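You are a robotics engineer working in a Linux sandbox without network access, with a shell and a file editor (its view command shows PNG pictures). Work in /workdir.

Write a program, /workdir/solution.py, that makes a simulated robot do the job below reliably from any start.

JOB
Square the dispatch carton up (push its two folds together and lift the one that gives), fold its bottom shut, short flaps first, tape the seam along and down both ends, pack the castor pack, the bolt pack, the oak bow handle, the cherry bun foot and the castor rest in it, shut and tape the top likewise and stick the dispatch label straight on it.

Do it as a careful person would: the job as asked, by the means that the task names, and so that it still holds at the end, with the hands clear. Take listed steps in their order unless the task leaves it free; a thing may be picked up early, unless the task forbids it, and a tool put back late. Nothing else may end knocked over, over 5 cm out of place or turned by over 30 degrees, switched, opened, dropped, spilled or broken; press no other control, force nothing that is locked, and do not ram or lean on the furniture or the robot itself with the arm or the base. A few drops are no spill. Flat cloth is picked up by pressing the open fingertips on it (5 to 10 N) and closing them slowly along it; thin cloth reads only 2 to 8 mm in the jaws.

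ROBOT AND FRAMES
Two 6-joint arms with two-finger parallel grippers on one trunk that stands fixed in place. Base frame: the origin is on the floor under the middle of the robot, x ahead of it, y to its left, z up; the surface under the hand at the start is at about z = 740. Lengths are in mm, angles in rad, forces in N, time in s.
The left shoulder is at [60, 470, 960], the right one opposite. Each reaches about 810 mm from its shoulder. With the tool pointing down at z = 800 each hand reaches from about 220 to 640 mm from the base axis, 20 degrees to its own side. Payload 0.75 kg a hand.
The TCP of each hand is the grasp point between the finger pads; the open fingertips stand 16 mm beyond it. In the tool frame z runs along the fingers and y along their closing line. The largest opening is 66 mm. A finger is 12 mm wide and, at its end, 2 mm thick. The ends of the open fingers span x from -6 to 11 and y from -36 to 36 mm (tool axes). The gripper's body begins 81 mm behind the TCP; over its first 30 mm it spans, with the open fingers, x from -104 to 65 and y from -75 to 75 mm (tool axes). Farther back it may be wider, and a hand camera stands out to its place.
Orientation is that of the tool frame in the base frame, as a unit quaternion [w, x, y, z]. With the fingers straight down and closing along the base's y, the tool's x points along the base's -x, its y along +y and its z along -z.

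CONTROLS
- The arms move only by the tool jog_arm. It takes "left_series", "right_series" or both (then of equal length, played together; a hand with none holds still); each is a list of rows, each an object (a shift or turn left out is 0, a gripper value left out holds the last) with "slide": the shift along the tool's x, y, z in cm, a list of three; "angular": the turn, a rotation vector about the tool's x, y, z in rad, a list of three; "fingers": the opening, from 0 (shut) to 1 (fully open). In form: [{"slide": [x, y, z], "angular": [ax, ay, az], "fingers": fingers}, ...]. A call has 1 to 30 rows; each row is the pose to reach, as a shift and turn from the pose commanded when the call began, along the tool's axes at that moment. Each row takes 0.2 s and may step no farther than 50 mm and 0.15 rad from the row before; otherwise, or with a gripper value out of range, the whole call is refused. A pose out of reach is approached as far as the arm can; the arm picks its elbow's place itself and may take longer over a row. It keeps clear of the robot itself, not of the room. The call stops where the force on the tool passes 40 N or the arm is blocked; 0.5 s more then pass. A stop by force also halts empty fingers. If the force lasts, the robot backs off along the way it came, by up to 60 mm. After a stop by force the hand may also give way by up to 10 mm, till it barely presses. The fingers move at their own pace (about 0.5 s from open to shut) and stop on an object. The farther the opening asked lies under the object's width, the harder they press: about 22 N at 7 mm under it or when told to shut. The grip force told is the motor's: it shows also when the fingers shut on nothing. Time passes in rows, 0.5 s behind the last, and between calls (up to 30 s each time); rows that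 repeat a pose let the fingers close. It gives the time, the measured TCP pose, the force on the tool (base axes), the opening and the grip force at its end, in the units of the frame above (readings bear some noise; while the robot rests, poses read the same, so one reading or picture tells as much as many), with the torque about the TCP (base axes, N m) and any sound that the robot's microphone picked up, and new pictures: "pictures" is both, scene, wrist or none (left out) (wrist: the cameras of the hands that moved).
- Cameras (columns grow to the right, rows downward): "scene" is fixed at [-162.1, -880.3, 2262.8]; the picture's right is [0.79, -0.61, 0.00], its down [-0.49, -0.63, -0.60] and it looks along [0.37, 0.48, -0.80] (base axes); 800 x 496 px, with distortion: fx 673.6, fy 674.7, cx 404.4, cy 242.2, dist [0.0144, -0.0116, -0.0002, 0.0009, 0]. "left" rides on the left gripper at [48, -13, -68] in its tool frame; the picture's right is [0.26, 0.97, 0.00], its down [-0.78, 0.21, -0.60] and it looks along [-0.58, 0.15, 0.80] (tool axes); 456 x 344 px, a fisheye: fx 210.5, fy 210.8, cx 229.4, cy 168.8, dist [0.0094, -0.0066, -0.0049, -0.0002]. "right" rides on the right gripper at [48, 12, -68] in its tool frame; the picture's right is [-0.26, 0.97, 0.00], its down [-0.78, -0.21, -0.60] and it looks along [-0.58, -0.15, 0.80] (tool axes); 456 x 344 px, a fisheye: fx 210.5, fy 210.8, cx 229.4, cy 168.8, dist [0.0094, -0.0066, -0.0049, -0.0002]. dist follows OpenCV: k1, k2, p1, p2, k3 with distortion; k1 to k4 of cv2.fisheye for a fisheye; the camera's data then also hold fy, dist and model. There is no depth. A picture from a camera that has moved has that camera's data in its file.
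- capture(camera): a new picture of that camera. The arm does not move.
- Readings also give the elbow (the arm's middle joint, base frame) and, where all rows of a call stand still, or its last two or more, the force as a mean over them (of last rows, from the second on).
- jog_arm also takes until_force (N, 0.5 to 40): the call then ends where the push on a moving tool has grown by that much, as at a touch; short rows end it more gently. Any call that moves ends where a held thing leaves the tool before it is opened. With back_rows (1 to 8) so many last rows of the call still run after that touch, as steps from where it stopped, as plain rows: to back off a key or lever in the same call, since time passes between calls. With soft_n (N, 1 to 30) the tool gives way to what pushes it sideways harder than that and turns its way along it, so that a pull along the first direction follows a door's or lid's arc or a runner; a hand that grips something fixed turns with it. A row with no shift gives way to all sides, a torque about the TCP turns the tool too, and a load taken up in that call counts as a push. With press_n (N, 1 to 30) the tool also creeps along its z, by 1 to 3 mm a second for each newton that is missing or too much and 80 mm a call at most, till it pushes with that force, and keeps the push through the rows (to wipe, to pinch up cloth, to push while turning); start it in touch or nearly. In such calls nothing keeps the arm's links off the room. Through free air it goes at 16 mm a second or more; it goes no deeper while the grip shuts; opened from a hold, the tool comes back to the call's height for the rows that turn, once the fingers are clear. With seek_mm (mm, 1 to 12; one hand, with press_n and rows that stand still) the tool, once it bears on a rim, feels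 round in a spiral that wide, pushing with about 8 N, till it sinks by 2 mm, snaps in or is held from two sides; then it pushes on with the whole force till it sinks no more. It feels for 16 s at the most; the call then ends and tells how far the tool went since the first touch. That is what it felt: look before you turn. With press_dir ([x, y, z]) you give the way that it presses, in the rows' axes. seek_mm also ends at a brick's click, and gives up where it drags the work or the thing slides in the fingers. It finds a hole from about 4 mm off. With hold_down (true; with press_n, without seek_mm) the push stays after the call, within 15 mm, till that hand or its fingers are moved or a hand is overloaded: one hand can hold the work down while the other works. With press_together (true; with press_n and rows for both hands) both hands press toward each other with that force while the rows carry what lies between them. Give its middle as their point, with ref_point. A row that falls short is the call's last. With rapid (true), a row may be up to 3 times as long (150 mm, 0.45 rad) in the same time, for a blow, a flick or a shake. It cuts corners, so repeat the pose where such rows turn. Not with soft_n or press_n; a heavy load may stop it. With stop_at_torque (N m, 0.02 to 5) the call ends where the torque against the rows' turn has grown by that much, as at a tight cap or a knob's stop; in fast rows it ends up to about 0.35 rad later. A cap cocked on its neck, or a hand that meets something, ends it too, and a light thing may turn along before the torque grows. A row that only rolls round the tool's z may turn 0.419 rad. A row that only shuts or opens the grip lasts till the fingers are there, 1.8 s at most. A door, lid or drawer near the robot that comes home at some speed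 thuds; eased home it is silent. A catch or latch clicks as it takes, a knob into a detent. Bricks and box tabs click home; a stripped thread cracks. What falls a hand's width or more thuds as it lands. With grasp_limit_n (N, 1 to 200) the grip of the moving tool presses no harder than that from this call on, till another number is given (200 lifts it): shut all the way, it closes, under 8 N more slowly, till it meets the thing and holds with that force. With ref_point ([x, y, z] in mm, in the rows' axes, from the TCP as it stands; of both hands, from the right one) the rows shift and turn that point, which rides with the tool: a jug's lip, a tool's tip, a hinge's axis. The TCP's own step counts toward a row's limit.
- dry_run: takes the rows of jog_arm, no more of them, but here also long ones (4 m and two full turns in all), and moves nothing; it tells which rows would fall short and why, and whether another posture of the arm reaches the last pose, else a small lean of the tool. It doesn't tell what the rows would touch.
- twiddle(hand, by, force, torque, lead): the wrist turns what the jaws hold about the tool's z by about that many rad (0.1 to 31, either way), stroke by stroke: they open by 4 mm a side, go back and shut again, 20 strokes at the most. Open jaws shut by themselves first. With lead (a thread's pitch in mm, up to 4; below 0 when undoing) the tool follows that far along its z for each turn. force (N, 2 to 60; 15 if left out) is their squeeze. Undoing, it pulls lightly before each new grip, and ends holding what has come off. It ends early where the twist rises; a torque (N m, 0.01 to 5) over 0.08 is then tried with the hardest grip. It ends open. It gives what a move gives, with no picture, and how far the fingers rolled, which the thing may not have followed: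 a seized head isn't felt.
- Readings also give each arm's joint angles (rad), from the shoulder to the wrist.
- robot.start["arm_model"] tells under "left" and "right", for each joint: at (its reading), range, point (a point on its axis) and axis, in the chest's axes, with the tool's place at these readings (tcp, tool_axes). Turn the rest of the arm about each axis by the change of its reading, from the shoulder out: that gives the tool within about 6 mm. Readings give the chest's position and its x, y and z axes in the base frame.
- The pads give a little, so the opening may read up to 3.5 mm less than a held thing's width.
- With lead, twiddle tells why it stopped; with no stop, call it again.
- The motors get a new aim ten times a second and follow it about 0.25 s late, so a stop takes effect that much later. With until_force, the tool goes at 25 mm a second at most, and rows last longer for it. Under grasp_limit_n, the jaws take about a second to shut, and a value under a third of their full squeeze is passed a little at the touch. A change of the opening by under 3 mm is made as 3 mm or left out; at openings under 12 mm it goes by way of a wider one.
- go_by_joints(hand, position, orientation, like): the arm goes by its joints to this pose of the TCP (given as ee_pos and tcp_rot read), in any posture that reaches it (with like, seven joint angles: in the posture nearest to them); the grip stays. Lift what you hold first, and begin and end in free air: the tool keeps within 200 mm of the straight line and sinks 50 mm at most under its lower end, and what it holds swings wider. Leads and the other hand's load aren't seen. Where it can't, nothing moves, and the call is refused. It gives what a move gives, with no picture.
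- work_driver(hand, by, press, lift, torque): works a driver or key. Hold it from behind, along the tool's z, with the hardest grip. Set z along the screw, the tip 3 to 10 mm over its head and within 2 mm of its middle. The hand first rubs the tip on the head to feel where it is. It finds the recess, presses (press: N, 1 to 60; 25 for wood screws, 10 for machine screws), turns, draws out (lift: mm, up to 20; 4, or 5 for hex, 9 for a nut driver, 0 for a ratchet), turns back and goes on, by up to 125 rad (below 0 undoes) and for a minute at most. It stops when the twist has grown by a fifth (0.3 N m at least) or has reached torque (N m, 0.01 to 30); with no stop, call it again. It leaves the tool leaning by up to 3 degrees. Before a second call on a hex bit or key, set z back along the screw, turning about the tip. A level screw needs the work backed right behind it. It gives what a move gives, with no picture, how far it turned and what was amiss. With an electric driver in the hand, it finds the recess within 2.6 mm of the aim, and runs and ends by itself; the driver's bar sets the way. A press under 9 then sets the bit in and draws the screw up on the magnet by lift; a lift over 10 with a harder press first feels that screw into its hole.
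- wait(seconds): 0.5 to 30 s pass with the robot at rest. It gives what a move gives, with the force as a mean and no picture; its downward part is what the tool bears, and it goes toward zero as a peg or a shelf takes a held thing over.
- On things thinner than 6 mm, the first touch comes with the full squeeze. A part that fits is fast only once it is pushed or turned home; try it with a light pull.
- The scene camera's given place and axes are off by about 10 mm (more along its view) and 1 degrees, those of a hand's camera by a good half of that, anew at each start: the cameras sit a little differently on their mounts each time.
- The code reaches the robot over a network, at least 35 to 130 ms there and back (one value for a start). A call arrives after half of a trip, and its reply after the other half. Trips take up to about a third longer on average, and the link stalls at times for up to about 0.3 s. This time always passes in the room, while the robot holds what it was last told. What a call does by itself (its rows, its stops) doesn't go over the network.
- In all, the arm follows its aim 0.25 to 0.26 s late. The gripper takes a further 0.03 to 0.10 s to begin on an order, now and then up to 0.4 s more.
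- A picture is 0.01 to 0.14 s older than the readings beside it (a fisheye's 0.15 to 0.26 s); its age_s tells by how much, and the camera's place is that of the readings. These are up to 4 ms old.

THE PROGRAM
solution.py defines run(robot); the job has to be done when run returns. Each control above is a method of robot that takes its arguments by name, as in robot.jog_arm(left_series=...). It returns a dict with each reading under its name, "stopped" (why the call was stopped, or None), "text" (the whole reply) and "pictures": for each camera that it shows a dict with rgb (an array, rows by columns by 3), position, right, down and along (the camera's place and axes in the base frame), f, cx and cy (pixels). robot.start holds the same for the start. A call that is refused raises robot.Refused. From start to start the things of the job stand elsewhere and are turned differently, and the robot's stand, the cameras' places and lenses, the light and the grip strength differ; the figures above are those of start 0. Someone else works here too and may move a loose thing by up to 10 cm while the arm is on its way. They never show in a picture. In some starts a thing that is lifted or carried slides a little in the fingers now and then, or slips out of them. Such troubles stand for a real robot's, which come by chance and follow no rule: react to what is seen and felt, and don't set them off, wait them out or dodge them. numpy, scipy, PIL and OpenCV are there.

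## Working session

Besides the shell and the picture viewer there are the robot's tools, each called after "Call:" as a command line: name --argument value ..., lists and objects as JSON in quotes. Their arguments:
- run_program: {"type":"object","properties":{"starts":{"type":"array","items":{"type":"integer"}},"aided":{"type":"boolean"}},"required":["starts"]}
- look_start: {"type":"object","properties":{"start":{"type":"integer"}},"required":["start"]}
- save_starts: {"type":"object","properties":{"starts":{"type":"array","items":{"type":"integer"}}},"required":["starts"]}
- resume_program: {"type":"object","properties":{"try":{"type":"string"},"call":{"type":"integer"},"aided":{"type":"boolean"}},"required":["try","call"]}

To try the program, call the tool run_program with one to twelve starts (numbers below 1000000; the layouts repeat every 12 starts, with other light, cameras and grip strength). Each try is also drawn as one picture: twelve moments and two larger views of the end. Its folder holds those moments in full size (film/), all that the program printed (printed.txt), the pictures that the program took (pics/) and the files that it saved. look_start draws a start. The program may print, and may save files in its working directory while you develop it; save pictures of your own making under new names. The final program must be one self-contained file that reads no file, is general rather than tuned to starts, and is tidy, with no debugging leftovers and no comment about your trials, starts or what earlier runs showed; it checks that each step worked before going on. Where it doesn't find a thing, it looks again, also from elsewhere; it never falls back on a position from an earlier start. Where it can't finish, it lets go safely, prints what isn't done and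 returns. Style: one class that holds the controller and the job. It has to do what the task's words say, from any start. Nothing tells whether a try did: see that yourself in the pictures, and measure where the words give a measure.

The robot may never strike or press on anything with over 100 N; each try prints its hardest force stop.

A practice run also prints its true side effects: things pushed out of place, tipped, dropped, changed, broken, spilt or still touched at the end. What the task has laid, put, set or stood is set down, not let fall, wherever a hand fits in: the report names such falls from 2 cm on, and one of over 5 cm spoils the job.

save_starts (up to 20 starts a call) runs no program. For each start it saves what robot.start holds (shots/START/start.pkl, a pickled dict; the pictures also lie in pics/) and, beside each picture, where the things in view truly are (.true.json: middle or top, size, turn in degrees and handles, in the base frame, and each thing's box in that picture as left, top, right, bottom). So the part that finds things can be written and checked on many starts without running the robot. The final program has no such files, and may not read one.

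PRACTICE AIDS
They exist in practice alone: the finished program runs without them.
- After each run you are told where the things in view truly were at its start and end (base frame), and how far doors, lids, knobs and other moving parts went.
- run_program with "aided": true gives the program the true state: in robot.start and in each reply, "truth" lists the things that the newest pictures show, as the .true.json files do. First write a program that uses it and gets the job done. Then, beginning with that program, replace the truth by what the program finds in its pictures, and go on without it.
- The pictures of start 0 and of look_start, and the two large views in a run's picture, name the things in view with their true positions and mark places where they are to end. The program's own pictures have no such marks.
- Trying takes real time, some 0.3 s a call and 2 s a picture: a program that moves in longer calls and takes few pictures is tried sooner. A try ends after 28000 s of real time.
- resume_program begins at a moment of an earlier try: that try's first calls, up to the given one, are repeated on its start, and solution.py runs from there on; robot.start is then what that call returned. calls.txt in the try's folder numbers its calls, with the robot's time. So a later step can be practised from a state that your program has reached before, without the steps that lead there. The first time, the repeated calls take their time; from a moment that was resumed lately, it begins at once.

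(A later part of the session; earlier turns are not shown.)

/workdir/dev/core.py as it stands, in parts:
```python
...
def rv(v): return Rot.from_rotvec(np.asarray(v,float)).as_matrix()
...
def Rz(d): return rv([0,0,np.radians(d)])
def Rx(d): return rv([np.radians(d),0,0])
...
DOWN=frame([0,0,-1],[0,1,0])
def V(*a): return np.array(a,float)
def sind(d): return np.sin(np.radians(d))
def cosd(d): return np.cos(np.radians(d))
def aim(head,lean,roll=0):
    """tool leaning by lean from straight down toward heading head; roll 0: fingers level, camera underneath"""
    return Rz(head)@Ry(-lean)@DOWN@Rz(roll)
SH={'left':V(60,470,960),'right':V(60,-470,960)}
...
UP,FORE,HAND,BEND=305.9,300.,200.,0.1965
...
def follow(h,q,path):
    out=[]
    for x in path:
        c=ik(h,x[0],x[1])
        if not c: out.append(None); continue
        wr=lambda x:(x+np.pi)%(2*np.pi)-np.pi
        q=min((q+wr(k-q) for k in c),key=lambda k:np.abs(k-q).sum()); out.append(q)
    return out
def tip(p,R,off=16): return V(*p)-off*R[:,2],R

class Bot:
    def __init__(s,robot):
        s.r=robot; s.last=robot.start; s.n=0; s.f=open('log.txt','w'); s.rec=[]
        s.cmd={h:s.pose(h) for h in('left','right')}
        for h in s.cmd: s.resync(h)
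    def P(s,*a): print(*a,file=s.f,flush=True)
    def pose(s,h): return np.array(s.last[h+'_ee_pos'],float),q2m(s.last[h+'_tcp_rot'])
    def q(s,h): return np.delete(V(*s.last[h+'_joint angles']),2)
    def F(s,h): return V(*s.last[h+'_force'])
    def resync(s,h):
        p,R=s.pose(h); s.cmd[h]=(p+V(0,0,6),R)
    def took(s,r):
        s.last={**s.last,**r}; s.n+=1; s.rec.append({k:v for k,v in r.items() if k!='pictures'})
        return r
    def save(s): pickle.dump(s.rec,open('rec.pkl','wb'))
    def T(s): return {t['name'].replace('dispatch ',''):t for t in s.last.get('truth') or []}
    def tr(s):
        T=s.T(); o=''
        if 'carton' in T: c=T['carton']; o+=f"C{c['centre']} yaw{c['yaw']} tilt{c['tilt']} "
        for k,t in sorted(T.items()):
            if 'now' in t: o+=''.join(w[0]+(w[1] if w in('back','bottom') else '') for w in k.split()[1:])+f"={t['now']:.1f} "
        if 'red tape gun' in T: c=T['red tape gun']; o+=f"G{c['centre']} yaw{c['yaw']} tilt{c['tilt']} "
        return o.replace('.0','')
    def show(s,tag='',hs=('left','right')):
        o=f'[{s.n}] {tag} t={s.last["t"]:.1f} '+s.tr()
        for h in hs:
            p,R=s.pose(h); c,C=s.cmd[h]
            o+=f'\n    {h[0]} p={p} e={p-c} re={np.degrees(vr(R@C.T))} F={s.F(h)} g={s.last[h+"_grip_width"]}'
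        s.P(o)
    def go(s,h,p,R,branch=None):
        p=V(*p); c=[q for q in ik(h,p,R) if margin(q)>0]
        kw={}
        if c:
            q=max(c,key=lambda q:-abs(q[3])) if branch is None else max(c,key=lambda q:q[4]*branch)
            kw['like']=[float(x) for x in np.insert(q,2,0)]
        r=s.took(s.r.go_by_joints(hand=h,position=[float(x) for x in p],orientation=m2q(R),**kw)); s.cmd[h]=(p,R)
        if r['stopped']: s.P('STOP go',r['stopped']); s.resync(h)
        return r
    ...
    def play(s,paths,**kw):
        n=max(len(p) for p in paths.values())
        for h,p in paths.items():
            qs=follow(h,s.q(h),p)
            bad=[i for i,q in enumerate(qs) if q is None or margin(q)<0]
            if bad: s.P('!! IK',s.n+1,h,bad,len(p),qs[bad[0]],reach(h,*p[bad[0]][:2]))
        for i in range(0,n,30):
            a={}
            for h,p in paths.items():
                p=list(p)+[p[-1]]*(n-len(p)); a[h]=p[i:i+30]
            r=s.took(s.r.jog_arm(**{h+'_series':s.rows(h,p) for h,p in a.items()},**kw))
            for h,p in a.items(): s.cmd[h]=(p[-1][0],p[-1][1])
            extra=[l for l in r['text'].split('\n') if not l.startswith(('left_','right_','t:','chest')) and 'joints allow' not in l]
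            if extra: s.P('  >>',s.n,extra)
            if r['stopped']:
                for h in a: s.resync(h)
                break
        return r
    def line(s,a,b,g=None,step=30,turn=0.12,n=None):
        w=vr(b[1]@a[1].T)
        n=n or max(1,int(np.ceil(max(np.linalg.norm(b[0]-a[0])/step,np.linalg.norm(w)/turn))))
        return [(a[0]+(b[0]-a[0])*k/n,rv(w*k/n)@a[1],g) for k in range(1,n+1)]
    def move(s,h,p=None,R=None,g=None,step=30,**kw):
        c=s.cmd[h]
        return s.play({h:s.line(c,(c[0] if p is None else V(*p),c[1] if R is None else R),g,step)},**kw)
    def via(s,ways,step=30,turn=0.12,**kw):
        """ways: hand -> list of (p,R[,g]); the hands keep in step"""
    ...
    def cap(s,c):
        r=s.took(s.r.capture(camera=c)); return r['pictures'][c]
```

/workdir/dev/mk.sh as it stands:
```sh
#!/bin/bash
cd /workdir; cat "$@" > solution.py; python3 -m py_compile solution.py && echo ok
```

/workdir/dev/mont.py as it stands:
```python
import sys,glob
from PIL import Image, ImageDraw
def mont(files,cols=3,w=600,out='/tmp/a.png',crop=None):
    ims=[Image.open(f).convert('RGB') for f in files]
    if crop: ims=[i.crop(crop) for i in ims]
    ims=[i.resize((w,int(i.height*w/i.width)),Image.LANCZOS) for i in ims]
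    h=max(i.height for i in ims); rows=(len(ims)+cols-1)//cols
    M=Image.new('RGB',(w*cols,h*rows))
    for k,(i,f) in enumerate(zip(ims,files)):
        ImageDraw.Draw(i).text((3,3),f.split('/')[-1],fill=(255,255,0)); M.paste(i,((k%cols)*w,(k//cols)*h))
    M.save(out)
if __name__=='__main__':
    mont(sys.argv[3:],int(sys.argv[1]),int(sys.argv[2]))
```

Call:
run_program --starts '[10]' --aided true

```text
start 10: the program ran to its end; ended at 16 s after 15 calls; force stops 0; side effects: spares carton is still touched; spares carton left is still touched; spares carton back is still touched; picture: runs/005_start10/film.png
truly, at the start (base frame, mm): dispatch carton middle [440.0, 40.0, 742.0], turned -90.0 degrees; castor pack middle [640.0, 226.0, 757.0], turned 125.0 degrees; dispatch carton inside top [395.0, 40.0, 828.0], turned -90.0 degrees; bolt pack middle [482.0, 369.0, 755.0], turned -172.0 degrees; oak bow handle middle [429.0, 223.0, 755.0], turned -171.0 degrees; cherry bun foot middle [325.0, 225.0, 759.0], turned -90.0 degrees; castor rest middle [356.0, 353.0, 749.0], turned -173.0 degrees; dispatch label middle [525.0, -490.0, 815.0], turned -90.0 degrees; dispatch carton back bottom flap middle [346.0, -130.0, 752.0], turned to 0.0 degrees (shut 90.0, open 0.0); dispatch carton right bottom flap middle [350.0, -165.0, 745.0], turned to -0.0 degrees (shut 90.0, open 0.0); dispatch carton front bottom flap middle [346.0, 40.0, 742.0], turned to 0.0 degrees (shut 90.0, open 0.0); dispatch carton left bottom flap middle [350.0, 75.0, 749.0], turned to 0.0 degrees (shut 90.0, open 0.0); dispatch carton back wall middle [440.0, -130.0, 752.0], turned to 178.0 degrees (shut 90.0, open 0.0); dispatch carton right wall middle [440.0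, -165.0, 745.0], turned to 2.0 degrees (shut 90.0, open 0.0); dispatch carton left wall middle [440.0, 75.0, 749.0], turned to 2.0 degrees (shut 90.0, open 0.0); dispatch carton back top flap middle [534.0, -130.0, 752.0], turned to 0.0 degrees (shut 90.0, open 0.0)
truly, at the end (base frame, mm): dispatch carton middle [455.0, 45.0, 742.0], turned -92.0 degrees; castor pack middle [640.0, 226.0, 757.0], turned 125.0 degrees; dispatch carton inside top [410.0, 46.0, 828.0], turned -92.0 degrees; bolt pack middle [482.0, 369.0, 755.0], turned -172.0 degrees; oak bow handle middle [510.0, 230.0, 755.0], turned -171.0 degrees; cherry bun foot middle [325.0, 225.0, 759.0], turned -90.0 degrees; castor rest middle [356.0, 353.0, 749.0], turned -173.0 degrees; dispatch label middle [525.0, -490.0, 815.0], turned -90.0 degrees; dispatch carton left wall middle [456.0, 83.0, 769.0], turned to 15.7 degrees (shut 90.0, open 0.0); red tape gun middle [449.0, -349.0, 769.0], turned 0.0 degrees; dispatch carton right bottom flap middle [357.0, -154.0, 765.0], turned to 0.0 degrees (shut 90.0, open 0.0); dispatch carton back wall middle [449.0, -119.0, 792.0], turned to 164.3 degrees (shut 90.0, open 0.0); dispatch carton left bottom flap middle [366.0, 87.0, 769.0], turned to 0.0 degrees (shut 90.0, open 0.0); dispatch carton left top flap middle [546.0, 80.0, 769.0], turned to 0.0 degrees (shut 90.0, open 0.0); dispatch carton right top flap middle [537.0, -161.0, 765.0], turned to -0.0 degrees (shut 90.0, open 0.0); dispatch carton back bottom flap middle [355.0, -115.0, 792.0], turned to 0.0 degrees (shut 90.0, open 0.0)
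truly, parts that move: dispatch carton back bottom flap turns from 90 (shut) to 0 (open) degrees: 0 at the start, 0 to 0 on the way, 0 at the end; dispatch carton right bottom flap turns from 90 (shut) to 0 (open) degrees: -0 at the start, -0 to -0 on the way, 0 at the end; dispatch carton front bottom flap turns from 90 (shut) to 0 (open) degrees: 0 at the start, 0 to 0 on the way, 0 at the end; dispatch carton left bottom flap turns from 90 (shut) to 0 (open) degrees: 0 at the start, 0 to 0 on the way, 0 at the end; dispatch carton back wall turns from 90 (shut) to 0 (open) degrees: 178 at the start, 164.3 to 178 on the way, 164.3 at the end; dispatch carton right wall turns from 90 (shut) to 0 (open) degrees: 2 at the start, 2 to 2 on the way, 2 at the end; dispatch carton left wall turns from 90 (shut) to 0 (open) degrees: 2 at the start, 2 to 15.7 on the way, 15.7 at the end; dispatch carton back top flap turns from 90 (shut) to 0 (open) degrees: 0 at the start, 0 to 0 on the way, 0 at the end
```

```bash
cd /workdir; cut -c1-200 $(dev/L)/log.txt
```

```text
[5]  t=6.2 C[440, 40, 742] yaw-90 tilt0 babof=0 baw=178 lbof=0 ltf=0 lw=2 rbof=-0 rtf=-0 G[449, -349, 769] yaw0 tilt0 
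    l p=[437.7 186.2 758.2] e=[-2.3  3.7 -3.9] re=[0.3 0.9 0.3] F=[-1.5  0.2  2.9] g=0.0
    r p=[ 438.6 -265.2  761. ] e=[-1.4 -3.2 -4. ] re=[-0.2  0.5  0. ] F=[ 0.7 -0.8  1.4] g=0.0
[6] d20 t=7.8 C[441, 47, 742] yaw-90 tilt0 babof=0 baw=178 lbof=0 ltf=0 lw=2 rbof=-0 rtf=-0 G[449, -349, 769] yaw0 tilt0 
    l p=[431.9 171.5 753.6] e=[-4.1  9.  -8.5] re=[0.6 1.1 0.2] F=[-1.6  2.9  1.6] g=0.0
    r p=[ 432.2 -251.1  758.9] e=[-3.8 -9.1 -6.1] re=[-0.8  1.3 -0.3] F=[-2.2 -3.   1.4] g=0.0
[7] d35 t=9.2 C[445, 47, 742] yaw-91 tilt0 babof=0 baw=178 lbof=0 ltf=0 lw=2 rbof=-0 rtf=-0 G[449, -349, 769] yaw0 tilt0 
    l p=[437.6 170.8 751.5] e=[  4.6  23.3 -10.6] re=[1.  1.1 1.6] F=[-3.7 11.3  4. ] g=0.0
    r p=[ 433.2 -251.5  758.1] e=[  0.2 -24.5  -6.9] re=[-1.7  1.7 -1.5] F=[-4.8 -9.9  5.3] g=0.0
[8] d50 t=10.6 C[449, 46, 742] yaw-91 tilt0 babof=0 baw=178 lbof=0 ltf=0 lw=2 rbof=-0 rtf=-0 G[449, -349, 769] yaw0 tilt0 
    l p=[443.5 170.4 751.1] e=[ 13.5  37.9 -11. ] re=[1.6 0.9 2.8] F=[-4.6 19.   7.1] g=0.0
    r p=[ 434.6 -252.   758.4] e=[  4.6 -40.   -6.6] re=[-2.5  2.1 -2.5] F=[ -6.5 -18.2  10.5] g=0.0
[9] d60 t=11.9 C[453, 46, 742] yaw-92 tilt0 babof=0 baw=178 lbof=0 ltf=0 lw=2 rbof=-0 rtf=-0 G[449, -349, 769] yaw0 tilt0 
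    l p=[448.1 169.8 751.4] e=[ 20.1  47.3 -10.7] re=[1.7 0.9 3.9] F=[-5.3 24.2 10.1] g=0.0
    r p=[ 436.4 -252.1  757.9] e=[  8.4 -50.1  -7.1] re=[-3.4  2.5 -3.1] F=[-11.3 -24.6  15.9] g=0.0
[12] a5 t=13.3 C[454, 45, 742] yaw-92 tilt0 babof=0 baw=178 lbof=0 ltf=0 lw=2 rbof=0 rtf=-0 G[449, -349, 769] yaw0 tilt0 
    l p=[449.5 169.8 750.3] e=[ 21.5  47.3 -11.8] re=[1.9 0.6 4. ] F=[-2.4 20.4  6.2] g=0.0
    r p=[ 434.9 -252.   759. ] e=[  6.9 -50.5 -20.8] re=[-3.9  3.  -3.3] F=[ -2.  -17.6  -1. ] g=0.0
[13] a10 t=14.5 C[453, 45, 742] yaw-93 tilt0 babof=0 baw=175 lbof=0 ltf=0 lw=5 rbof=0 rtf=-0 G[449, -349, 769] yaw0 tilt0 
    l p=[449.8 169.5 750.3] e=[ 21.8  47.  -11.8] re=[1.7 0.5 4. ] F=[-1.5 20.1  5. ] g=0.0
    r p=[ 431.4 -251.3  767.9] e=[  3.4 -51.2 -26.6] re=[-4.4  3.8 -3.2] F=[ -0.9 -17.9  -1.5] g=0.0
[14] a20 t=16.4 C[455, 45, 742] yaw-92 tilt0 babof=0 baw=164.5 lbof=0 ltf=0 lw=15.5 rbof=0 rtf=-0 G[449, -349, 769] yaw0 tilt0 
    l p=[450.  169.3 750.2] e=[ 22.   46.8 -11.9] re=[1.7 0.5 4. ] F=[-2.1 20.   4.7] g=0.0
    r p=[ 435.7 -246.6  798.6] e=[  7.7 -52.  -24.5] re=[-4.4  3.4 -3.4] F=[ -2.5 -19.    0.9] g=0.0
```

```bash
cd /workdir; mkdir -p dev/state; python3 - <<'EOF'
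s=open('dev/core.py').read()
s=s.replace("""        for h in s.cmd: s.resync(h)
""","""        for h in s.cmd: s.resync(h)
        s.S={}
        import os
        if os.path.exists(s.key()) and s.last['t']>0:
            s.cmd,s.n,s.S=pickle.load(open(s.key(),'rb')); s.P('resumed',s.n)
    def key(s): return '/workdir/dev/state/%.1f_%s.pkl'%(s.last['t'],'_'.join('%.1f'%x for x in list(s.last['left_ee_pos'])+list(s.last['right_ee_pos'])))
    def snap(s): pickle.dump((s.cmd,s.n,s.S),open(s.key(),'wb'))
""")
s=s.replace("""        s.P(o)
""","""        s.P(o); s.snap()
""")
s=s.replace("s.cmd[h]=(p+V(0,0,6),R)","s.cmd[h]=(p,R)")
s=s.replace("and 'joints allow' not in l","and 'joints allow' not in l and 'stops so far' not in l")
open('dev/core.py','w').write(s)
EOF
cat > dev/e1.py <<'EOF'
def run(robot):
    b=Bot(robot)
    RL=Rx(-28)@DOWN; RR=Rx(0)@DOWN
    b.go('left',*tip((440,185,860),RL)); b.go('right',*tip((440,-270,860),RR))
    b.via({'left':[(*tip((440,178,775),RL),0)],'right':[(*tip((440,-268,775),RR),0)]})
    b.via({'left':[tip((440,175,748),RL)],'right':[tip((440,-262,749),RR)]},step=8)
    b.via({'left':[tip((425,125,748),RL)],'right':[tip((430,-212,749),RR)]},step=8); b.show('in')
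    b.via({'right':[tip((430,-210,800),RR)]},step=5); b.cap('scene'); b.show('up')
    def arc(a,o=12): return tip((438,-80-174*cosd(a)+o,752+174*sind(a)-14*sind(a)),Rx(a*.3)@DOWN)
    b.via({'left':[tip((437,150,748),RL)],'right':[arc(25)]},step=8); b.show('25')
    for a in (40,55,70):
        b.via({'right':[arc(a-7),arc(a)]},step=10); b.show(f'a{a}',['right'])
    b.cap('scene'); b.show()
    b.via({'right':[arc(a) for a in (60,50,40)]},step=5); b.show('back',['right'])
    b.via({'right':[arc(30,-20)]},step=5); b.show('back',['right'])
    b.took(b.r.wait(seconds=10)); b.show('wait',[])
    b.cap('scene')
    b.save()
EOF
dev/mk.sh dev/core.py dev/e1.py
```

```text
ok
```

Call:
run_program --starts '[10]' --aided true

```text
start 10: the program ran to its end; ended at 34 s after 16 calls; force stops 0; side effects: none; picture: runs/006_start10/film.png
truly, at the start (base frame, mm): dispatch carton middle [440.0, 40.0, 742.0], turned -90.0 degrees; castor pack middle [640.0, 226.0, 757.0], turned 125.0 degrees; dispatch carton inside top [395.0, 40.0, 828.0], turned -90.0 degrees; bolt pack middle [482.0, 369.0, 755.0], turned -172.0 degrees; oak bow handle middle [429.0, 223.0, 755.0], turned -171.0 degrees; cherry bun foot middle [325.0, 225.0, 759.0], turned -90.0 degrees; castor rest middle [356.0, 353.0, 749.0], turned -173.0 degrees; dispatch label middle [525.0, -490.0, 815.0], turned -90.0 degrees; dispatch carton back bottom flap middle [346.0, -130.0, 752.0], turned to 0.0 degrees (shut 90.0, open 0.0); dispatch carton right bottom flap middle [350.0, -165.0, 745.0], turned to -0.0 degrees (shut 90.0, open 0.0); dispatch carton front bottom flap middle [346.0, 40.0, 742.0], turned to 0.0 degrees (shut 90.0, open 0.0); dispatch carton left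 bottom flap middle [350.0, 75.0, 749.0], turned to 0.0 degrees (shut 90.0, open 0.0); dispatch carton back wall middle [440.0, -130.0, 752.0], turned to 178.0 degrees (shut 90.0, open 0.0); dispatch carton right wall middle [440.0, -165.0, 745.0], turned to 2.0 degrees (shut 90.0, open 0.0); dispatch carton left wall middle [440.0, 75.0, 749.0], turned to 2.0 degrees (shut 90.0, open 0.0); dispatch carton back top flap middle [534.0, -130.0, 752.0], turned to 0.0 degrees (shut 90.0, open 0.0)
truly, at the end (base frame, mm): dispatch carton middle [470.0, 65.0, 742.0], turned -88.0 degrees; castor pack middle [640.0, 226.0, 757.0], turned 125.0 degrees; dispatch carton inside top [425.0, 63.0, 829.0], turned -88.0 degrees; bolt pack middle [482.0, 369.0, 755.0], turned -172.0 degrees; oak bow handle middle [429.0, 223.0, 755.0], turned -171.0 degrees; cherry bun foot middle [325.0, 225.0, 759.0], turned -90.0 degrees; castor rest middle [356.0, 353.0, 749.0], turned -173.0 degrees; dispatch label middle [525.0, -490.0, 815.0], turned -90.0 degrees; dispatch carton left wall middle [469.0, 100.0, 749.0], turned to 2.0 degrees (shut 90.0, open 0.0); dispatch carton left bottom flap middle [379.0, 97.0, 749.0], turned to 0.2 degrees (shut 90.0, open 0.0); red tape gun middle [449.0, -349.0, 769.0], turned 0.0 degrees; dispatch carton left top flap middle [559.0, 102.0, 749.0], turned to 0.2 degrees (shut 90.0, open 0.0); dispatch carton right bottom flap middle [386.0, -143.0, 745.0], turned to -0.2 degrees (shut 90.0, open 0.0); dispatch carton front bottom flap middle [376.0, 62.0, 742.0], turned to -0.0 degrees (shut 90.0, open 0.0); dispatch carton front top flap middle [564.0, 67.0, 742.0], turned to -0.1 degrees (shut 90.0, open 0.0); dispatch carton back wall middle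 [475.0, -105.0, 752.0], turned to 178.0 degrees (shut 90.0, open 0.0)
truly, parts that move: dispatch carton back bottom flap turns from 90 (shut) to 0 (open) degrees: 0 at the start, 0 to 0 on the way, 0 at the end; dispatch carton right bottom flap turns from 90 (shut) to 0 (open) degrees: -0 at the start, -0.2 to -0 on the way, -0.2 at the end; dispatch carton front bottom flap turns from 90 (shut) to 0 (open) degrees: 0 at the start, 0 to 0 on the way, -0 at the end; dispatch carton left bottom flap turns from 90 (shut) to 0 (open) degrees: 0 at the start, 0 to 0.2 on the way, 0.2 at the end; dispatch carton back wall turns from 90 (shut) to 0 (open) degrees: 178 at the start, 178 to 178 on the way, 178 at the end; dispatch carton right wall turns from 90 (shut) to 0 (open) degrees: 2 at the start, 2 to 2 on the way, 2 at the end; dispatch carton left wall turns from 90 (shut) to 0 (open) degrees: 2 at the start, 2 to 2.1 on the way, 2 at the end; dispatch carton back top flap turns from 90 (shut) to 0 (open) degrees: 0 at the start, 0 to 0 on the way, 0 at the end
```

```bash
cd /workdir; cut -c1-200 $(dev/L)/log.txt
```

```text
[5] in t=8.0 C[450, 46, 742] yaw-92 tilt0 baw=178 lbof=0 ltf=0 lw=2 rbof=-0 rtf=-0 rw=2 G[449, -349, 769] yaw0 tilt0 
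    l p=[440.3 168.9 754.1] e=[15.3 36.4 -8. ] re=[1.  0.8 3.1] F=[-6.3 20.5 14. ] g=0.0
    r p=[ 434.9 -251.7  758.4] e=[  4.9 -39.7  -6.6] re=[-2.5  1.9 -2.5] F=[ -6.2 -18.1  10.1] g=0.0
[7] up t=10.8 C[452, 45, 751] yaw-92 tilt5 babof=0 baw=178 lbof=0 ltf=0 lw=2 rbof=-0 rtf=-0 G[449, -349, 769] yaw0 tilt0 
    l p=[443.1 167.4 754.4] e=[18.1 34.9 -7.7] re=[1.  0.5 3.3] F=[-4.3 19.9 11.7] g=0.0
    r p=[ 432.4 -250.6  791.7] e=[  2.4 -40.6 -24.3] re=[-3.6  3.2 -2.6] F=[ -1.1 -14.   -1.3] g=0.0
[8] 25 t=12.3 C[453, 49, 759] yaw-92 tilt8 babof=0 baw=178 lbof=0 ltf=0 lw=2 rbof=-0 rtf=-0 G[449, -349, 769] yaw0 tilt0 
    l p=[441.9 169.8 755.1] e=[ 4.9 12.3 -7. ] re=[0.7 0.4 1.3] F=[0.  5.9 3.5] g=0.0
    r p=[ 438.9 -244.3  818.9] e=[  0.9 -16.5 -16.6] re=[-2.5  1.8 -0.8] F=[ 3.2 -6.  -0.3] g=0.0
[9] a40 t=14.0 C[454, 54, 768] yaw-92 tilt13 baw=178 fbof=0 lbof=0 ltf=0 lw=2 rbof=-0 rtf=-0 G[449, -349, 769] yaw0 tilt0 
    r p=[ 439.6 -233.9  849.5] e=[  1.6 -29.3 -21. ] re=[-3.5  2.3 -1.4] F=[ -2.2 -12.3   1.4] g=0.0
[10] a55 t=15.8 C[460, 63, 776] yaw-90 tilt17 babof=0 baw=178 fbof=0 lbof=0 ltf=0 lw=2 rbof=-0 rtf=-0 
    r p=[ 452.1 -220.6  876.8] e=[ 14.1 -48.3 -21.6] re=[-4.7  1.6 -2.9] F=[ -1.2 -20.3   3.2] g=0.0
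[11] a70 t=17.6 C[470, 75, 785] yaw-88 tilt22 baw=178 fbof=0 ftf=0 lbof=0 ltf=0 lw=2.1 rbof=-0 rtf=-0 
    r p=[ 474.1 -202.   908.5] e=[ 36.1 -68.8  -8.8] re=[-4.7 -0.5 -5.1] F=[ -2.  -29.5  10.3] g=0.0
[12]  t=17.6 C[470, 75, 786] yaw-88 tilt22 baw=178 fbof=0 ftf=0 lbof=0 ltf=0 lw=2.1 rtf=-0 rw=2 
    l p=[452.4 186.4 755.5] e=[15.4 28.9 -6.6] re=[0.9 0.6 3. ] F=[-4.6 18.6 14.9] g=0.0
    r p=[ 474.1 -202.   908.5] e=[ 36.1 -68.8  -8.8] re=[-4.7 -0.5 -5.1] F=[ -2.  -29.5  10.3] g=0.0
  >> 13 ['stopped in row 1 (right hand): the arm was blocked (hand on something outside); the commanded pose is now the measured one']
[13] back t=18.4 C[471, 75, 785] yaw-88 tilt21 baw=178 fbof=0 ftf=0 lbof=0 ltf=0 lw=2 rtf=-0 rw=2 
    r p=[ 475.4 -202.2  908.6] e=[0. 0. 0.] re=[0. 0. 0.] F=[ 1.5 -1.   1.1] g=0.0
[14] back t=22.7 C[470, 65, 742] yaw-88 tilt0 baw=178 fbof=-0 ftf=-0.1 lbof=0.2 ltf=0.2 lw=2 rw=2 G[449, -349, 769] yaw0 tilt0 
    r p=[ 436.3 -249.1  844. ] e=[-1.7  4.1 -3.8] re=[0.3 0.6 0. ] F=[ 3.4  2.4 -0.9] g=0.0
[15] wait t=33.3 C[470, 65, 742] yaw-88 tilt0 baw=178 fbof=-0 ftf=-0.1 lbof=0.2 ltf=0.2 lw=2 rw=2 G[449, -349, 769] yaw0 tilt0 
```

```bash
cd /workdir; python3 - <<'EOF'
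s=open('dev/core.py').read()
s=s.replace("""            for h,p in a.items(): s.cmd[h]=(p[-1][0],p[-1][1])
""","""            for h,p in a.items(): s.cmd[h]=(p[-1][0],p[-1][1])
            if not r['stopped']: s.rec[-1]['cmd']=dict(s.cmd)
""")
s+='''
def carton_frame(b):
    c=b.T()['carton']; return V(*c['centre'][:2],0),Rz(c['yaw']+90)
'''
open('dev/core.py','w').write(s)
EOF
cat > dev/e1.py <<'EOF'
def run(robot):
    b=Bot(robot)
    b.go('left',(400,90,1000),aim(-90,60)); b.go('right',(400,-60,950),Rz(90)@DOWN); b.cap('left')
    b.move('right',R=DOWN,g=0); b.cap('left')
    b.move('right',R=Rz(90)@DOWN,g=0); b.cap('left')
    b.move('right',(420,-270,860),DOWN)
    b.go('left',*tip((440,185,860),Rx(-20)@DOWN)); b.cap('scene')
    for lL,lR,o,zl in [(28,0,50,748),(18,0,50,748),(10,0,50,748),(18,8,50,748),(18,-8,50,748),(18,16,50,748),(28,0,50,755),(18,0,35,748),(10,8,35,748),(0,0,50,748)]:
        c,C=carton_frame(b)
        W=lambda x,y,z: c+C@V(x,y,z)
        RL=C@Rx(-lL)@DOWN; RR=C@Rx(lR)@DOWN
        b.via({'left':[(*tip(W(0,135,780),RL),0),tip(W(0,135,zl),RL)],'right':[(*tip(W(0,-303,780),RR),0),tip(W(0,-303,749),RR)]},step=15)
        b.via({'left':[tip(W(-o*.35,125-o,zl),RL)],'right':[tip(W(-o*.2,-295+o,749),RR)]},step=10)
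        b.via({'right':[tip(W(-o*.2,-295+o,795),RR)]},step=6); b.show(f'{lL} {lR} {o} {zl}')
        lw=b.T()['carton left wall']['now']
        b.via({'right':[tip(W(-o*.2,-295+o*.3,770),RR)],'left':[tip(W(0,125-o*.3,zl),RL)]},step=10)
        b.via({'left':[tip(W(0,140,760),RL),tip(W(0,140,790),RL)],'right':[tip(W(0,-310,765),RR),tip(W(0,-310,800),RR)]},step=15)
        b.P('   rest',b.tr())
        if b.T()['carton left wall']['now']>2.3:
            b.via({'right':[tip(W(0,-200,830),RR),tip(W(0,-200,745),RR),tip(W(0,-200,800),RR),tip(W(0,-310,800),RR)]},step=15); b.P('   flat',b.tr())
    b.save()
EOF
dev/mk.sh dev/core.py dev/e1.py
```

```text
ok
```

Call:
run_program --starts '[6]' --aided true

```text
start 6: the program ran to its end; ended at 115 s after 60 calls; force stops 1, the hardest at 48 N; side effects: none; picture: runs/007_start6/film.png
truly, at the start (base frame, mm): dispatch carton middle [490.0, 40.0, 742.0], turned -90.0 degrees; castor pack middle [709.0, 243.0, 757.0], turned -111.0 degrees; dispatch carton inside top [445.0, 40.0, 828.0], turned -90.0 degrees; bolt pack middle [554.0, 308.0, 755.0], turned 55.0 degrees; oak bow handle middle [440.0, 267.0, 755.0], turned -149.0 degrees; cherry bun foot middle [407.0, 397.0, 759.0], turned -148.0 degrees; castor rest middle [327.0, 278.0, 749.0], turned -41.0 degrees; dispatch label middle [575.0, -490.0, 815.0], turned -90.0 degrees; dispatch carton back bottom flap middle [396.0, -130.0, 752.0], turned to 0.0 degrees (shut 90.0, open 0.0); dispatch carton front bottom flap middle [396.0, 40.0, 742.0], turned to 0.0 degrees (shut 90.0, open 0.0); dispatch carton left bottom flap middle [400.0, 75.0, 749.0], turned to 0.0 degrees (shut 90.0, open 0.0); dispatch carton back wall middle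 [490.0, -130.0, 752.0], turned to 178.0 degrees (shut 90.0, open 0.0); dispatch carton left wall middle [490.0, 75.0, 749.0], turned to 2.0 degrees (shut 90.0, open 0.0); dispatch carton left top flap middle [580.0, 75.0, 749.0], turned to 0.0 degrees (shut 90.0, open 0.0); dispatch carton back top flap middle [584.0, -130.0, 752.0], turned to 0.0 degrees (shut 90.0, open 0.0); dispatch carton front top flap middle [584.0, 40.0, 742.0], turned to 0.0 degrees (shut 90.0, open 0.0)
truly, at the end (base frame, mm): dispatch carton middle [481.0, 179.0, 742.0], turned -106.0 degrees; castor pack middle [709.0, 243.0, 757.0], turned -111.0 degrees; dispatch carton inside top [438.0, 192.0, 828.0], turned -106.0 degrees; bolt pack middle [563.0, 330.0, 755.0], turned 67.0 degrees; oak bow handle middle [431.0, 337.0, 748.0], turned 168.0 degrees; cherry bun foot middle [407.0, 397.0, 759.0], turned -148.0 degrees; castor rest middle [327.0, 278.0, 749.0], turned -41.0 degrees; dispatch label middle [575.0, -490.0, 815.0], turned -90.0 degrees; dispatch carton left wall middle [490.0, 213.0, 749.0], turned to 2.0 degrees (shut 90.0, open 0.0); dispatch carton left bottom flap middle [404.0, 238.0, 748.0], turned to 0.2 degrees (shut 90.0, open 0.0); dispatch carton left top flap middle [577.0, 189.0, 749.0], turned to 0.0 degrees (shut 90.0, open 0.0); dispatch carton front bottom flap middle [391.0, 205.0, 742.0], turned to 0.1 degrees (shut 90.0, open 0.0); dispatch carton front top flap middle [571.0, 154.0, 742.0], turned to 0.2 degrees (shut 90.0, open 0.0); dispatch carton right wall middle [425.0, -18.0, 745.0], turned to 2.0 degrees (shut 90.0, open 0.0); dispatch carton right bottom flap middle [338.0, 7.0, 745.0], turned to 0.1 degrees (shut 90.0, open 0.0); dispatch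 carton back wall middle [434.0, 16.0, 752.0], turned to 178.0 degrees (shut 90.0, open 0.0)
truly, parts that move: dispatch carton back bottom flap turns from 90 (shut) to 0 (open) degrees: 0 at the start, 0 to 0.2 on the way, 0.1 at the end; dispatch carton front bottom flap turns from 90 (shut) to 0 (open) degrees: 0 at the start, 0 to 0.4 on the way, 0.1 at the end; dispatch carton left bottom flap turns from 90 (shut) to 0 (open) degrees: 0 at the start, -0.1 to 0.2 on the way, 0.2 at the end; dispatch carton back wall turns from 90 (shut) to 0 (open) degrees: 178 at the start, 177.9 to 178 on the way, 178 at the end; dispatch carton left wall turns from 90 (shut) to 0 (open) degrees: 2 at the start, 2 to 2.1 on the way, 2 at the end; dispatch carton left top flap turns from 90 (shut) to 0 (open) degrees: 0 at the start, 0 to 0 on the way, 0 at the end; dispatch carton back top flap turns from 90 (shut) to 0 (open) degrees: 0 at the start, 0 to 0.2 on the way, 0.2 at the end; dispatch carton front top flap turns from 90 (shut) to 0 (open) degrees: 0 at the start, 0 to 0.2 on the way, 0.2 at the end
```

```bash
cd /workdir; d=$(dev/L); cut -c1-200 $d/log.txt | sed 's/ [a-z]*f=[-0-9.]*//g; s/G\[.*//'; python3 dev/mont.py 3 600 $(ls $d/pics/*left.png | grep -v 000_ | head -4)
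```

```text
[13] 28 0 50 748 t=24.9 C[500, 42, 750] yaw-91 tilt4 baw=178 lw=2 
    l p=[493.6 168.8 752.8] e=[21.1 46.3 -9.3] re=[1.7 1.  3.5] F=[-3.  16.8  7.2] g=0.0
    r p=[ 488.  -255.   785.4] e=[  8.  -50.  -25.6] re=[-3.4  2.9 -3.8] F=[  0.  -14.7  -0.5] g=0.0
   rest C[482, 61, 762] yaw-93 tilt5 baw=178 lw=2 
[18] 18 0 50 748 t=34.4 C[479, 68, 749] yaw-98 tilt4 baw=178 lw=2 
    l p=[488.9 190.3 755.8] e=[20.2 48.5 -7.4] re=[2.2 0.8 3.4] F=[-3.  18.7  8.7] g=0.0
    r p=[ 466.1 -229.9  784.2] e=[  6.9 -46.8 -26.8] re=[-3.9  3.1 -3.4] F=[ -1.  -15.9  -1. ] g=0.0
   rest C[471, 85, 761] yaw-97 tilt5 baw=178 lw=2 
[23] 10 0 50 748 t=44.2 C[467, 97, 749] yaw-100 tilt4 baw=178 lw=2 
    l p=[482.9 214.4 757.1] e=[19.8 50.1 -6.7] re=[2.4 0.9 3.3] F=[-1.6 17.6  6. ] g=0.0
    r p=[ 438.5 -200.8  782.9] e=[  7.3 -43.8 -28.1] re=[-4.4  3.3 -3.2] F=[ -1.9 -14.6  -1.5] g=0.0
   rest C[460, 109, 761] yaw-102 tilt5 baw=178 lw=2 
[28] 18 8 50 748 t=53.9 C[460, 127, 742] yaw-105 tilt0 baw=178 lw=2 
    l p=[460.  195.9 760.6] e=[ 0.5  5.1 -2.6] re=[0.3 0.1 0.4] F=[0.1 0.2 2.3] g=0.0
    r p=[ 391.8 -139.5  790.6] e=[ -7.   -8.8 -20.2] re=[-2.  2.  0.] F=[-0.1 -1.  -2.7] g=0.0
   rest C[478, 169, 742] yaw-106 tilt0 baw=178 lw=2 
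  >> 32 ['stopped in row 7 (right hand): the force on the tool passed its limit at 48 N (the readings are from after the stop); the commanded pose is now the measured one']
[33] 18 -8 50 748 t=65.1 C[483, 183, 742] yaw-104 tilt0 baw=178 lw=2 
    l p=[504.4 307.6 755.8] e=[-0.3 -2.3  0.1] re=[-0.2  0.  -0.1] F=[-1.8  2.   1.6] g=0.0
    r p=[398.  -72.9 798.2] e=[ -3.5 -11.3 -12.6] re=[-1.9  1.2 -0.2] F=[ 1.  -0.1 -1.3] g=0.0
   rest C[483, 158, 742] yaw-106 tilt0 baw=178 lw=2 
[38] 18 16 50 748 t=74.9 C[469, 130, 742] yaw-104 tilt0 baw=178 lw=2 
    l p=[490.4 239.4 758.8] e=[ 2.2 -0.3 -4.4] re=[ 0.1  0.  -0.7] F=[ 3.6 -0.3  0.9] g=0.0
    r p=[398.6 -89.6 800.1] e=[ -6.  -10.6 -10.3] re=[-1.3  1.1 -0.2] F=[ 0.1 -0.9 -2.7] g=0.0
   rest C[469, 130, 742] yaw-104 tilt0 baw=178 lw=2 
[43] 28 0 50 755 t=84.4 C[472, 134, 742] yaw-105 tilt0 baw=178 lw=2 
    l p=[470.1 211.1 761.6] e=[-1.9 -3.2 -7.5] re=[ 0.4  0.7 -0.9] F=[ 2.  -1.  -1.2] g=0.0
    r p=[ 395.  -114.7  802.1] e=[-5.  -9.4 -8.9] re=[-1.2  1.2 -0.1] F=[ 1.3  1.  -1.1] g=0.0
   rest C[472, 134, 742] yaw-105 tilt0 baw=178 lw=2 
[48] 18 0 35 748 t=93.4 C[476, 155, 742] yaw-105 tilt0 baw=178 lw=2 
    l p=[487.2 229.7 760.4] e=[ 2.5  0.8 -2.8] re=[ 0.1 -0.1 -0.3] F=[ 2.9 -0.1  0.4] g=0.0
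    r p=[ 392.6 -125.4  800.3] e=[ -5.3 -10.1 -10.7] re=[-1.5  1.2 -0.1] F=[ 0.  -1.1 -2.2] g=0.0
   rest C[475, 155, 742] yaw-105 tilt0 baw=178 lw=2 
[53] 10 8 35 748 t=102.3 C[470, 144, 742] yaw-105 tilt0 baw=178 lw=2 
    l p=[490.4 247.2 761.2] e=[ 3.2 -0.6 -2.6] re=[-0.1 -0.1 -0.3] F=[2.6 0.3 0.2] g=0.0
    r p=[ 394.2 -105.4  800.7] e=[ -6.2  -8.9 -10.1] re=[-1.3  1.4 -0.1] F=[-0.6  0.  -1.6] g=0.0
   rest C[470, 144, 742] yaw-105 tilt0 baw=178 lw=2 
[58] 0 0 50 748 t=111.2 C[481, 179, 742] yaw-106 tilt0 baw=178 lw=2 
    l p=[478.6 223.9 764.5] e=[6.1 2.9 0.5] re=[ 0.1 -0.5 -0.1] F=[3.1 1.5 3.2] g=0.0
    r p=[ 391.9 -100.6  799.8] e=[ -5.  -10.5 -11.2] re=[-1.5  1.  -0.4] F=[ 0.8 -0.3 -1.1] g=0.0
   rest C[481, 179, 742] yaw-106 tilt0 baw=178 lw=2 
```

View /tmp/a.png

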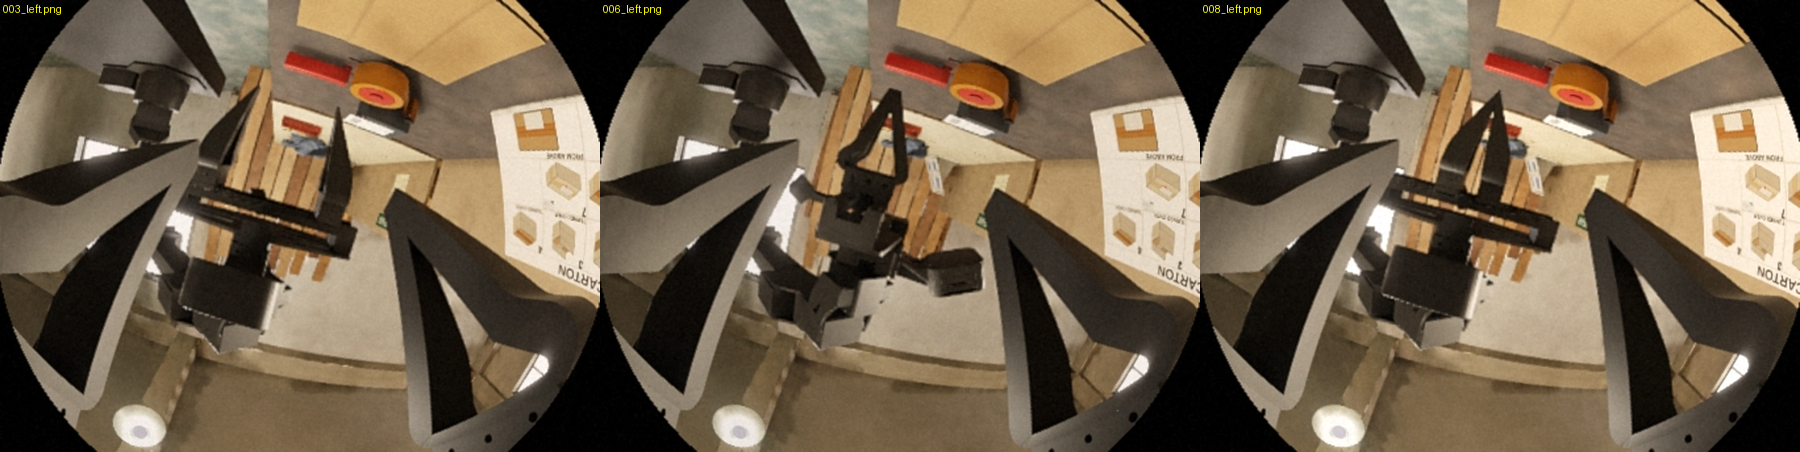

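```bash
cd /workdir; cat >> dev/core.py <<'EOF'
def fk(h,q):
    sg=-1 if h=='left' else 1
    A=rv([0,0,sg*q[0]]); el=SH[h]+A@rv([0,q[1]+BEND,0])@V(0,0,UP)
    B=A@rv([0,q[1]+q[2],0]); w=el+B@V(0,0,FORE)
    C=B@rv([0,0,sg*q[3]]); D=C@rv([0,q[4],0]); R=D@rv([0,0,sg*q[5]])
    p=w+HAND*R[:,2]
    ax=[V(0,0,sg),A[:,1],A[:,1],sg*B[:,2],C[:,1],sg*D[:,2]]; at=[SH[h],SH[h],el,w,w,w]
    J=np.array([np.r_[np.cross(a,p-o)/1000,a] for a,o in zip(ax,at)]).T
    return p,R,J,el
EOF
cat > /tmp/t.py <<'EOF'
exec(open('/workdir/dev/core.py').read())
np.set_printoptions(precision=3)
rec=pickle.load(open('/workdir/runs/007_start6/rec.pkl','rb'))
for h in SH:
    D=[];Tq=[];E=[]
    for r in rec:
        if 'cmd' not in r or h+'_force' not in r: continue
        q=np.delete(V(*r[h+'_joint angles']),2); p,R,J,_=fk(h,q)
        qc=follow(h,q,[r['cmd'][h]])[0]
        if qc is None: continue
        E.append(p-V(*r[h+'_ee_pos']))
        D.append(qc-q); Tq.append(-J.T@np.r_[r[h+'_force'],r[h+'_torque']])
    D=np.array(D);Tq=np.array(Tq); print(h,np.mean(E,0),np.std(E,0))
    for j in range(6):
        A=np.c_[D[:,j],np.ones(len(D))]; c=np.linalg.lstsq(A,Tq[:,j],rcond=None)[0]
        print(j,c,'res',np.std(A@c-Tq[:,j]).round(3),'range',D[:,j].min().round(3),D[:,j].max().round(3))
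EOF
python3 /tmp/t.py
```

```text
left [-0.009 -0.159 -0.39 ] [0.338 0.294 0.329]
0 [63.299  0.582] res 0.414 range -0.019 0.108
1 [36.227  0.942] res 0.944 range -0.043 0.007
2 [73.898 -0.112] res 0.736 range -0.023 0.022
3 [57.933  0.01 ] res 0.351 range -0.008 0.036
4 [72.968  0.092] res 0.538 range -0.019 0.007
5 [ 4.755 -0.   ] res 0.045 range -0.012 0.014
right [ 0.034  0.042 -0.384] [0.33  0.331 0.343]
0 [74.795  0.054] res 0.386 range -0.007 0.092
1 [18.551 -0.087] res 0.872 range -0.046 0.024
2 [73.588  0.747] res 1.365 range -0.046 0.007
3 [68.996  0.026] res 0.205 range -0.004 0.031
4 [108.09   -0.103] res 0.771 range -0.041 0.008
5 [ 3.657 -0.006] res 0.04 range -0.009 0.015
```

```bash
cd /workdir; cat > /tmp/t.py <<'EOF'
exec(open('/workdir/dev/core.py').read())
np.set_printoptions(precision=3)
import glob
rec=[r for f in sorted(glob.glob('/workdir/runs/*/rec.pkl')) for r in pickle.load(open(f,'rb'))]
for h in SH:
    D=[];Tq=[];G=[]
    for r in rec:
        if 'cmd' not in r or h+'_force' not in r: continue
        q=np.delete(V(*r[h+'_joint angles']),2); p,R,J,el=fk(h,q)
        qc=follow(h,q,[r['cmd'][h]])[0]
        if qc is None: continue
        D.append(qc-q); Tq.append(-J.T@np.r_[r[h+'_force'],r[h+'_torque']])
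        G.append([J.T@np.r_[0,0,1,np.cross(-R[:,2]*d,V(0,0,1))] for d in(0.2,0.08)])
    D=np.array(D);Tq=np.array(Tq);G=np.array(G)
    for j in range(6):
        A=np.c_[Tq[:,j],G[:,1,j]]; c=np.linalg.lstsq(A,D[:,j],rcond=None)[0]
        print(h,j,'K',(1/c[0]).round(1),'g',(c[1]/c[0]).round(2),'res mrad',(1000*np.std(A@c-D[:,j])).round(1),'range',D[:,j].min().round(3),D[:,j].max().round(3),Tq[:,j].min().round(1),Tq[:,j].max().round(1))
EOF
python3 /tmp/t.py
```

```text
left 0 K 72.3 g 0.0 res mrad 7.3 range -0.019 0.108 -1.4 8.0
left 1 K 204.6 g 5.73 res mrad 11.0 range -0.043 0.007 -1.0 5.1
left 2 K 126.0 g -0.28 res mrad 7.6 range -0.023 0.022 -3.2 1.8
left 3 K 74.9 g 5.54 res mrad 4.9 range -0.008 0.036 -0.6 2.5
left 4 K 150.4 g -23.73 res mrad 4.9 range -0.019 0.007 -2.2 0.7
left 5 K 11.9 g -0.0 res mrad 5.8 range -0.012 0.014 -0.1 0.2
right 0 K 77.7 g 0.0 res mrad 5.1 range -0.007 0.092 -0.6 6.7
right 1 K 120.7 g 1.46 res mrad 18.4 range -0.046 0.024 -2.5 3.5
right 2 K 209.2 g 14.49 res mrad 10.5 range -0.046 0.007 -7.0 1.2
right 3 K 74.7 g 0.56 res mrad 2.9 range -0.004 0.031 -0.2 2.3
right 4 K 172.6 g -7.64 res mrad 5.6 range -0.041 0.008 -5.3 1.0
right 5 K 19.9 g 0.0 res mrad 4.7 range -0.009 0.015 -0.1 0.2
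```

```bash
cd /workdir; cat > dev/e1.py <<'EOF'
def run(robot):
    b=Bot(robot)
    b.go('right',(420,-270,860),DOWN)
    b.go('left',*tip((440,185,860),Rx(-20)@DOWN)); b.cap('scene')
    for lL,lR,F in [(28,0,25),(18,0,25),(18,10,25),(12,10,25),(28,12,25),(18,10,18),(28,0,18)]:
        c,C=carton_frame(b)
        W=lambda x,y,z: c+C@V(x,y,z)
        RL=C@Rx(-lL)@DOWN; RR=C@Rx(lR)@DOWN
        b.go('left',*tip(W(0,135,800),RL)); b.go('right',*tip(W(0,-303,800),RR))
        b.via({'left':[(*tip(W(0,135,770),RL),0),tip(W(0,135,741),RL),tip(W(0,112,741),RL)],'right':[(*tip(W(0,-303,770),RR),0),tip(W(0,-303,746),RR),tip(W(0,-282,746),RR)]},step=12)
        b.show('in')
        L=b.cmd['left']; R=b.cmd['right']
        r=b.play({'left':[(*L,0)]*22,'right':[(*R,0)]*10+b.line(R,(R[0]+V(0,0,50),R[1]),0,n=10)+[(R[0]+V(0,0,50),R[1],0)]*2},press_n=F,press_together=True)
        b.show(f'{lL} {lR} {F}')
        if lL==28 and F==25: b.took(b.r.wait(seconds=1)); b.show('wait')
        for h in SH: b.resync(h)
        b.via({'right':[(b.cmd['right'][0]+C@V(0,-12,-22),RR),(b.cmd['right'][0]+C@V(0,-70,-22),RR),(b.cmd['right'][0]+C@V(0,-70,30),RR)],'left':[(b.cmd['left'][0]+C@V(0,20,0),RL),(b.cmd['left'][0]+C@V(0,40,10),RL),(b.cmd['left'][0]+C@V(0,40,50),RL)]},step=15)
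        b.show('   rest')
        if b.T()['carton left wall']['now']>2.3:
            b.go('right',*tip(W(0,-200,850),RR)); b.via({'right':[tip(W(0,-200,745),RR),tip(W(0,-200,800),RR)]},step=15); b.P('   flat',b.tr())
    b.save()
EOF
dev/mk.sh dev/core.py dev/e1.py
```

```text
ok
```

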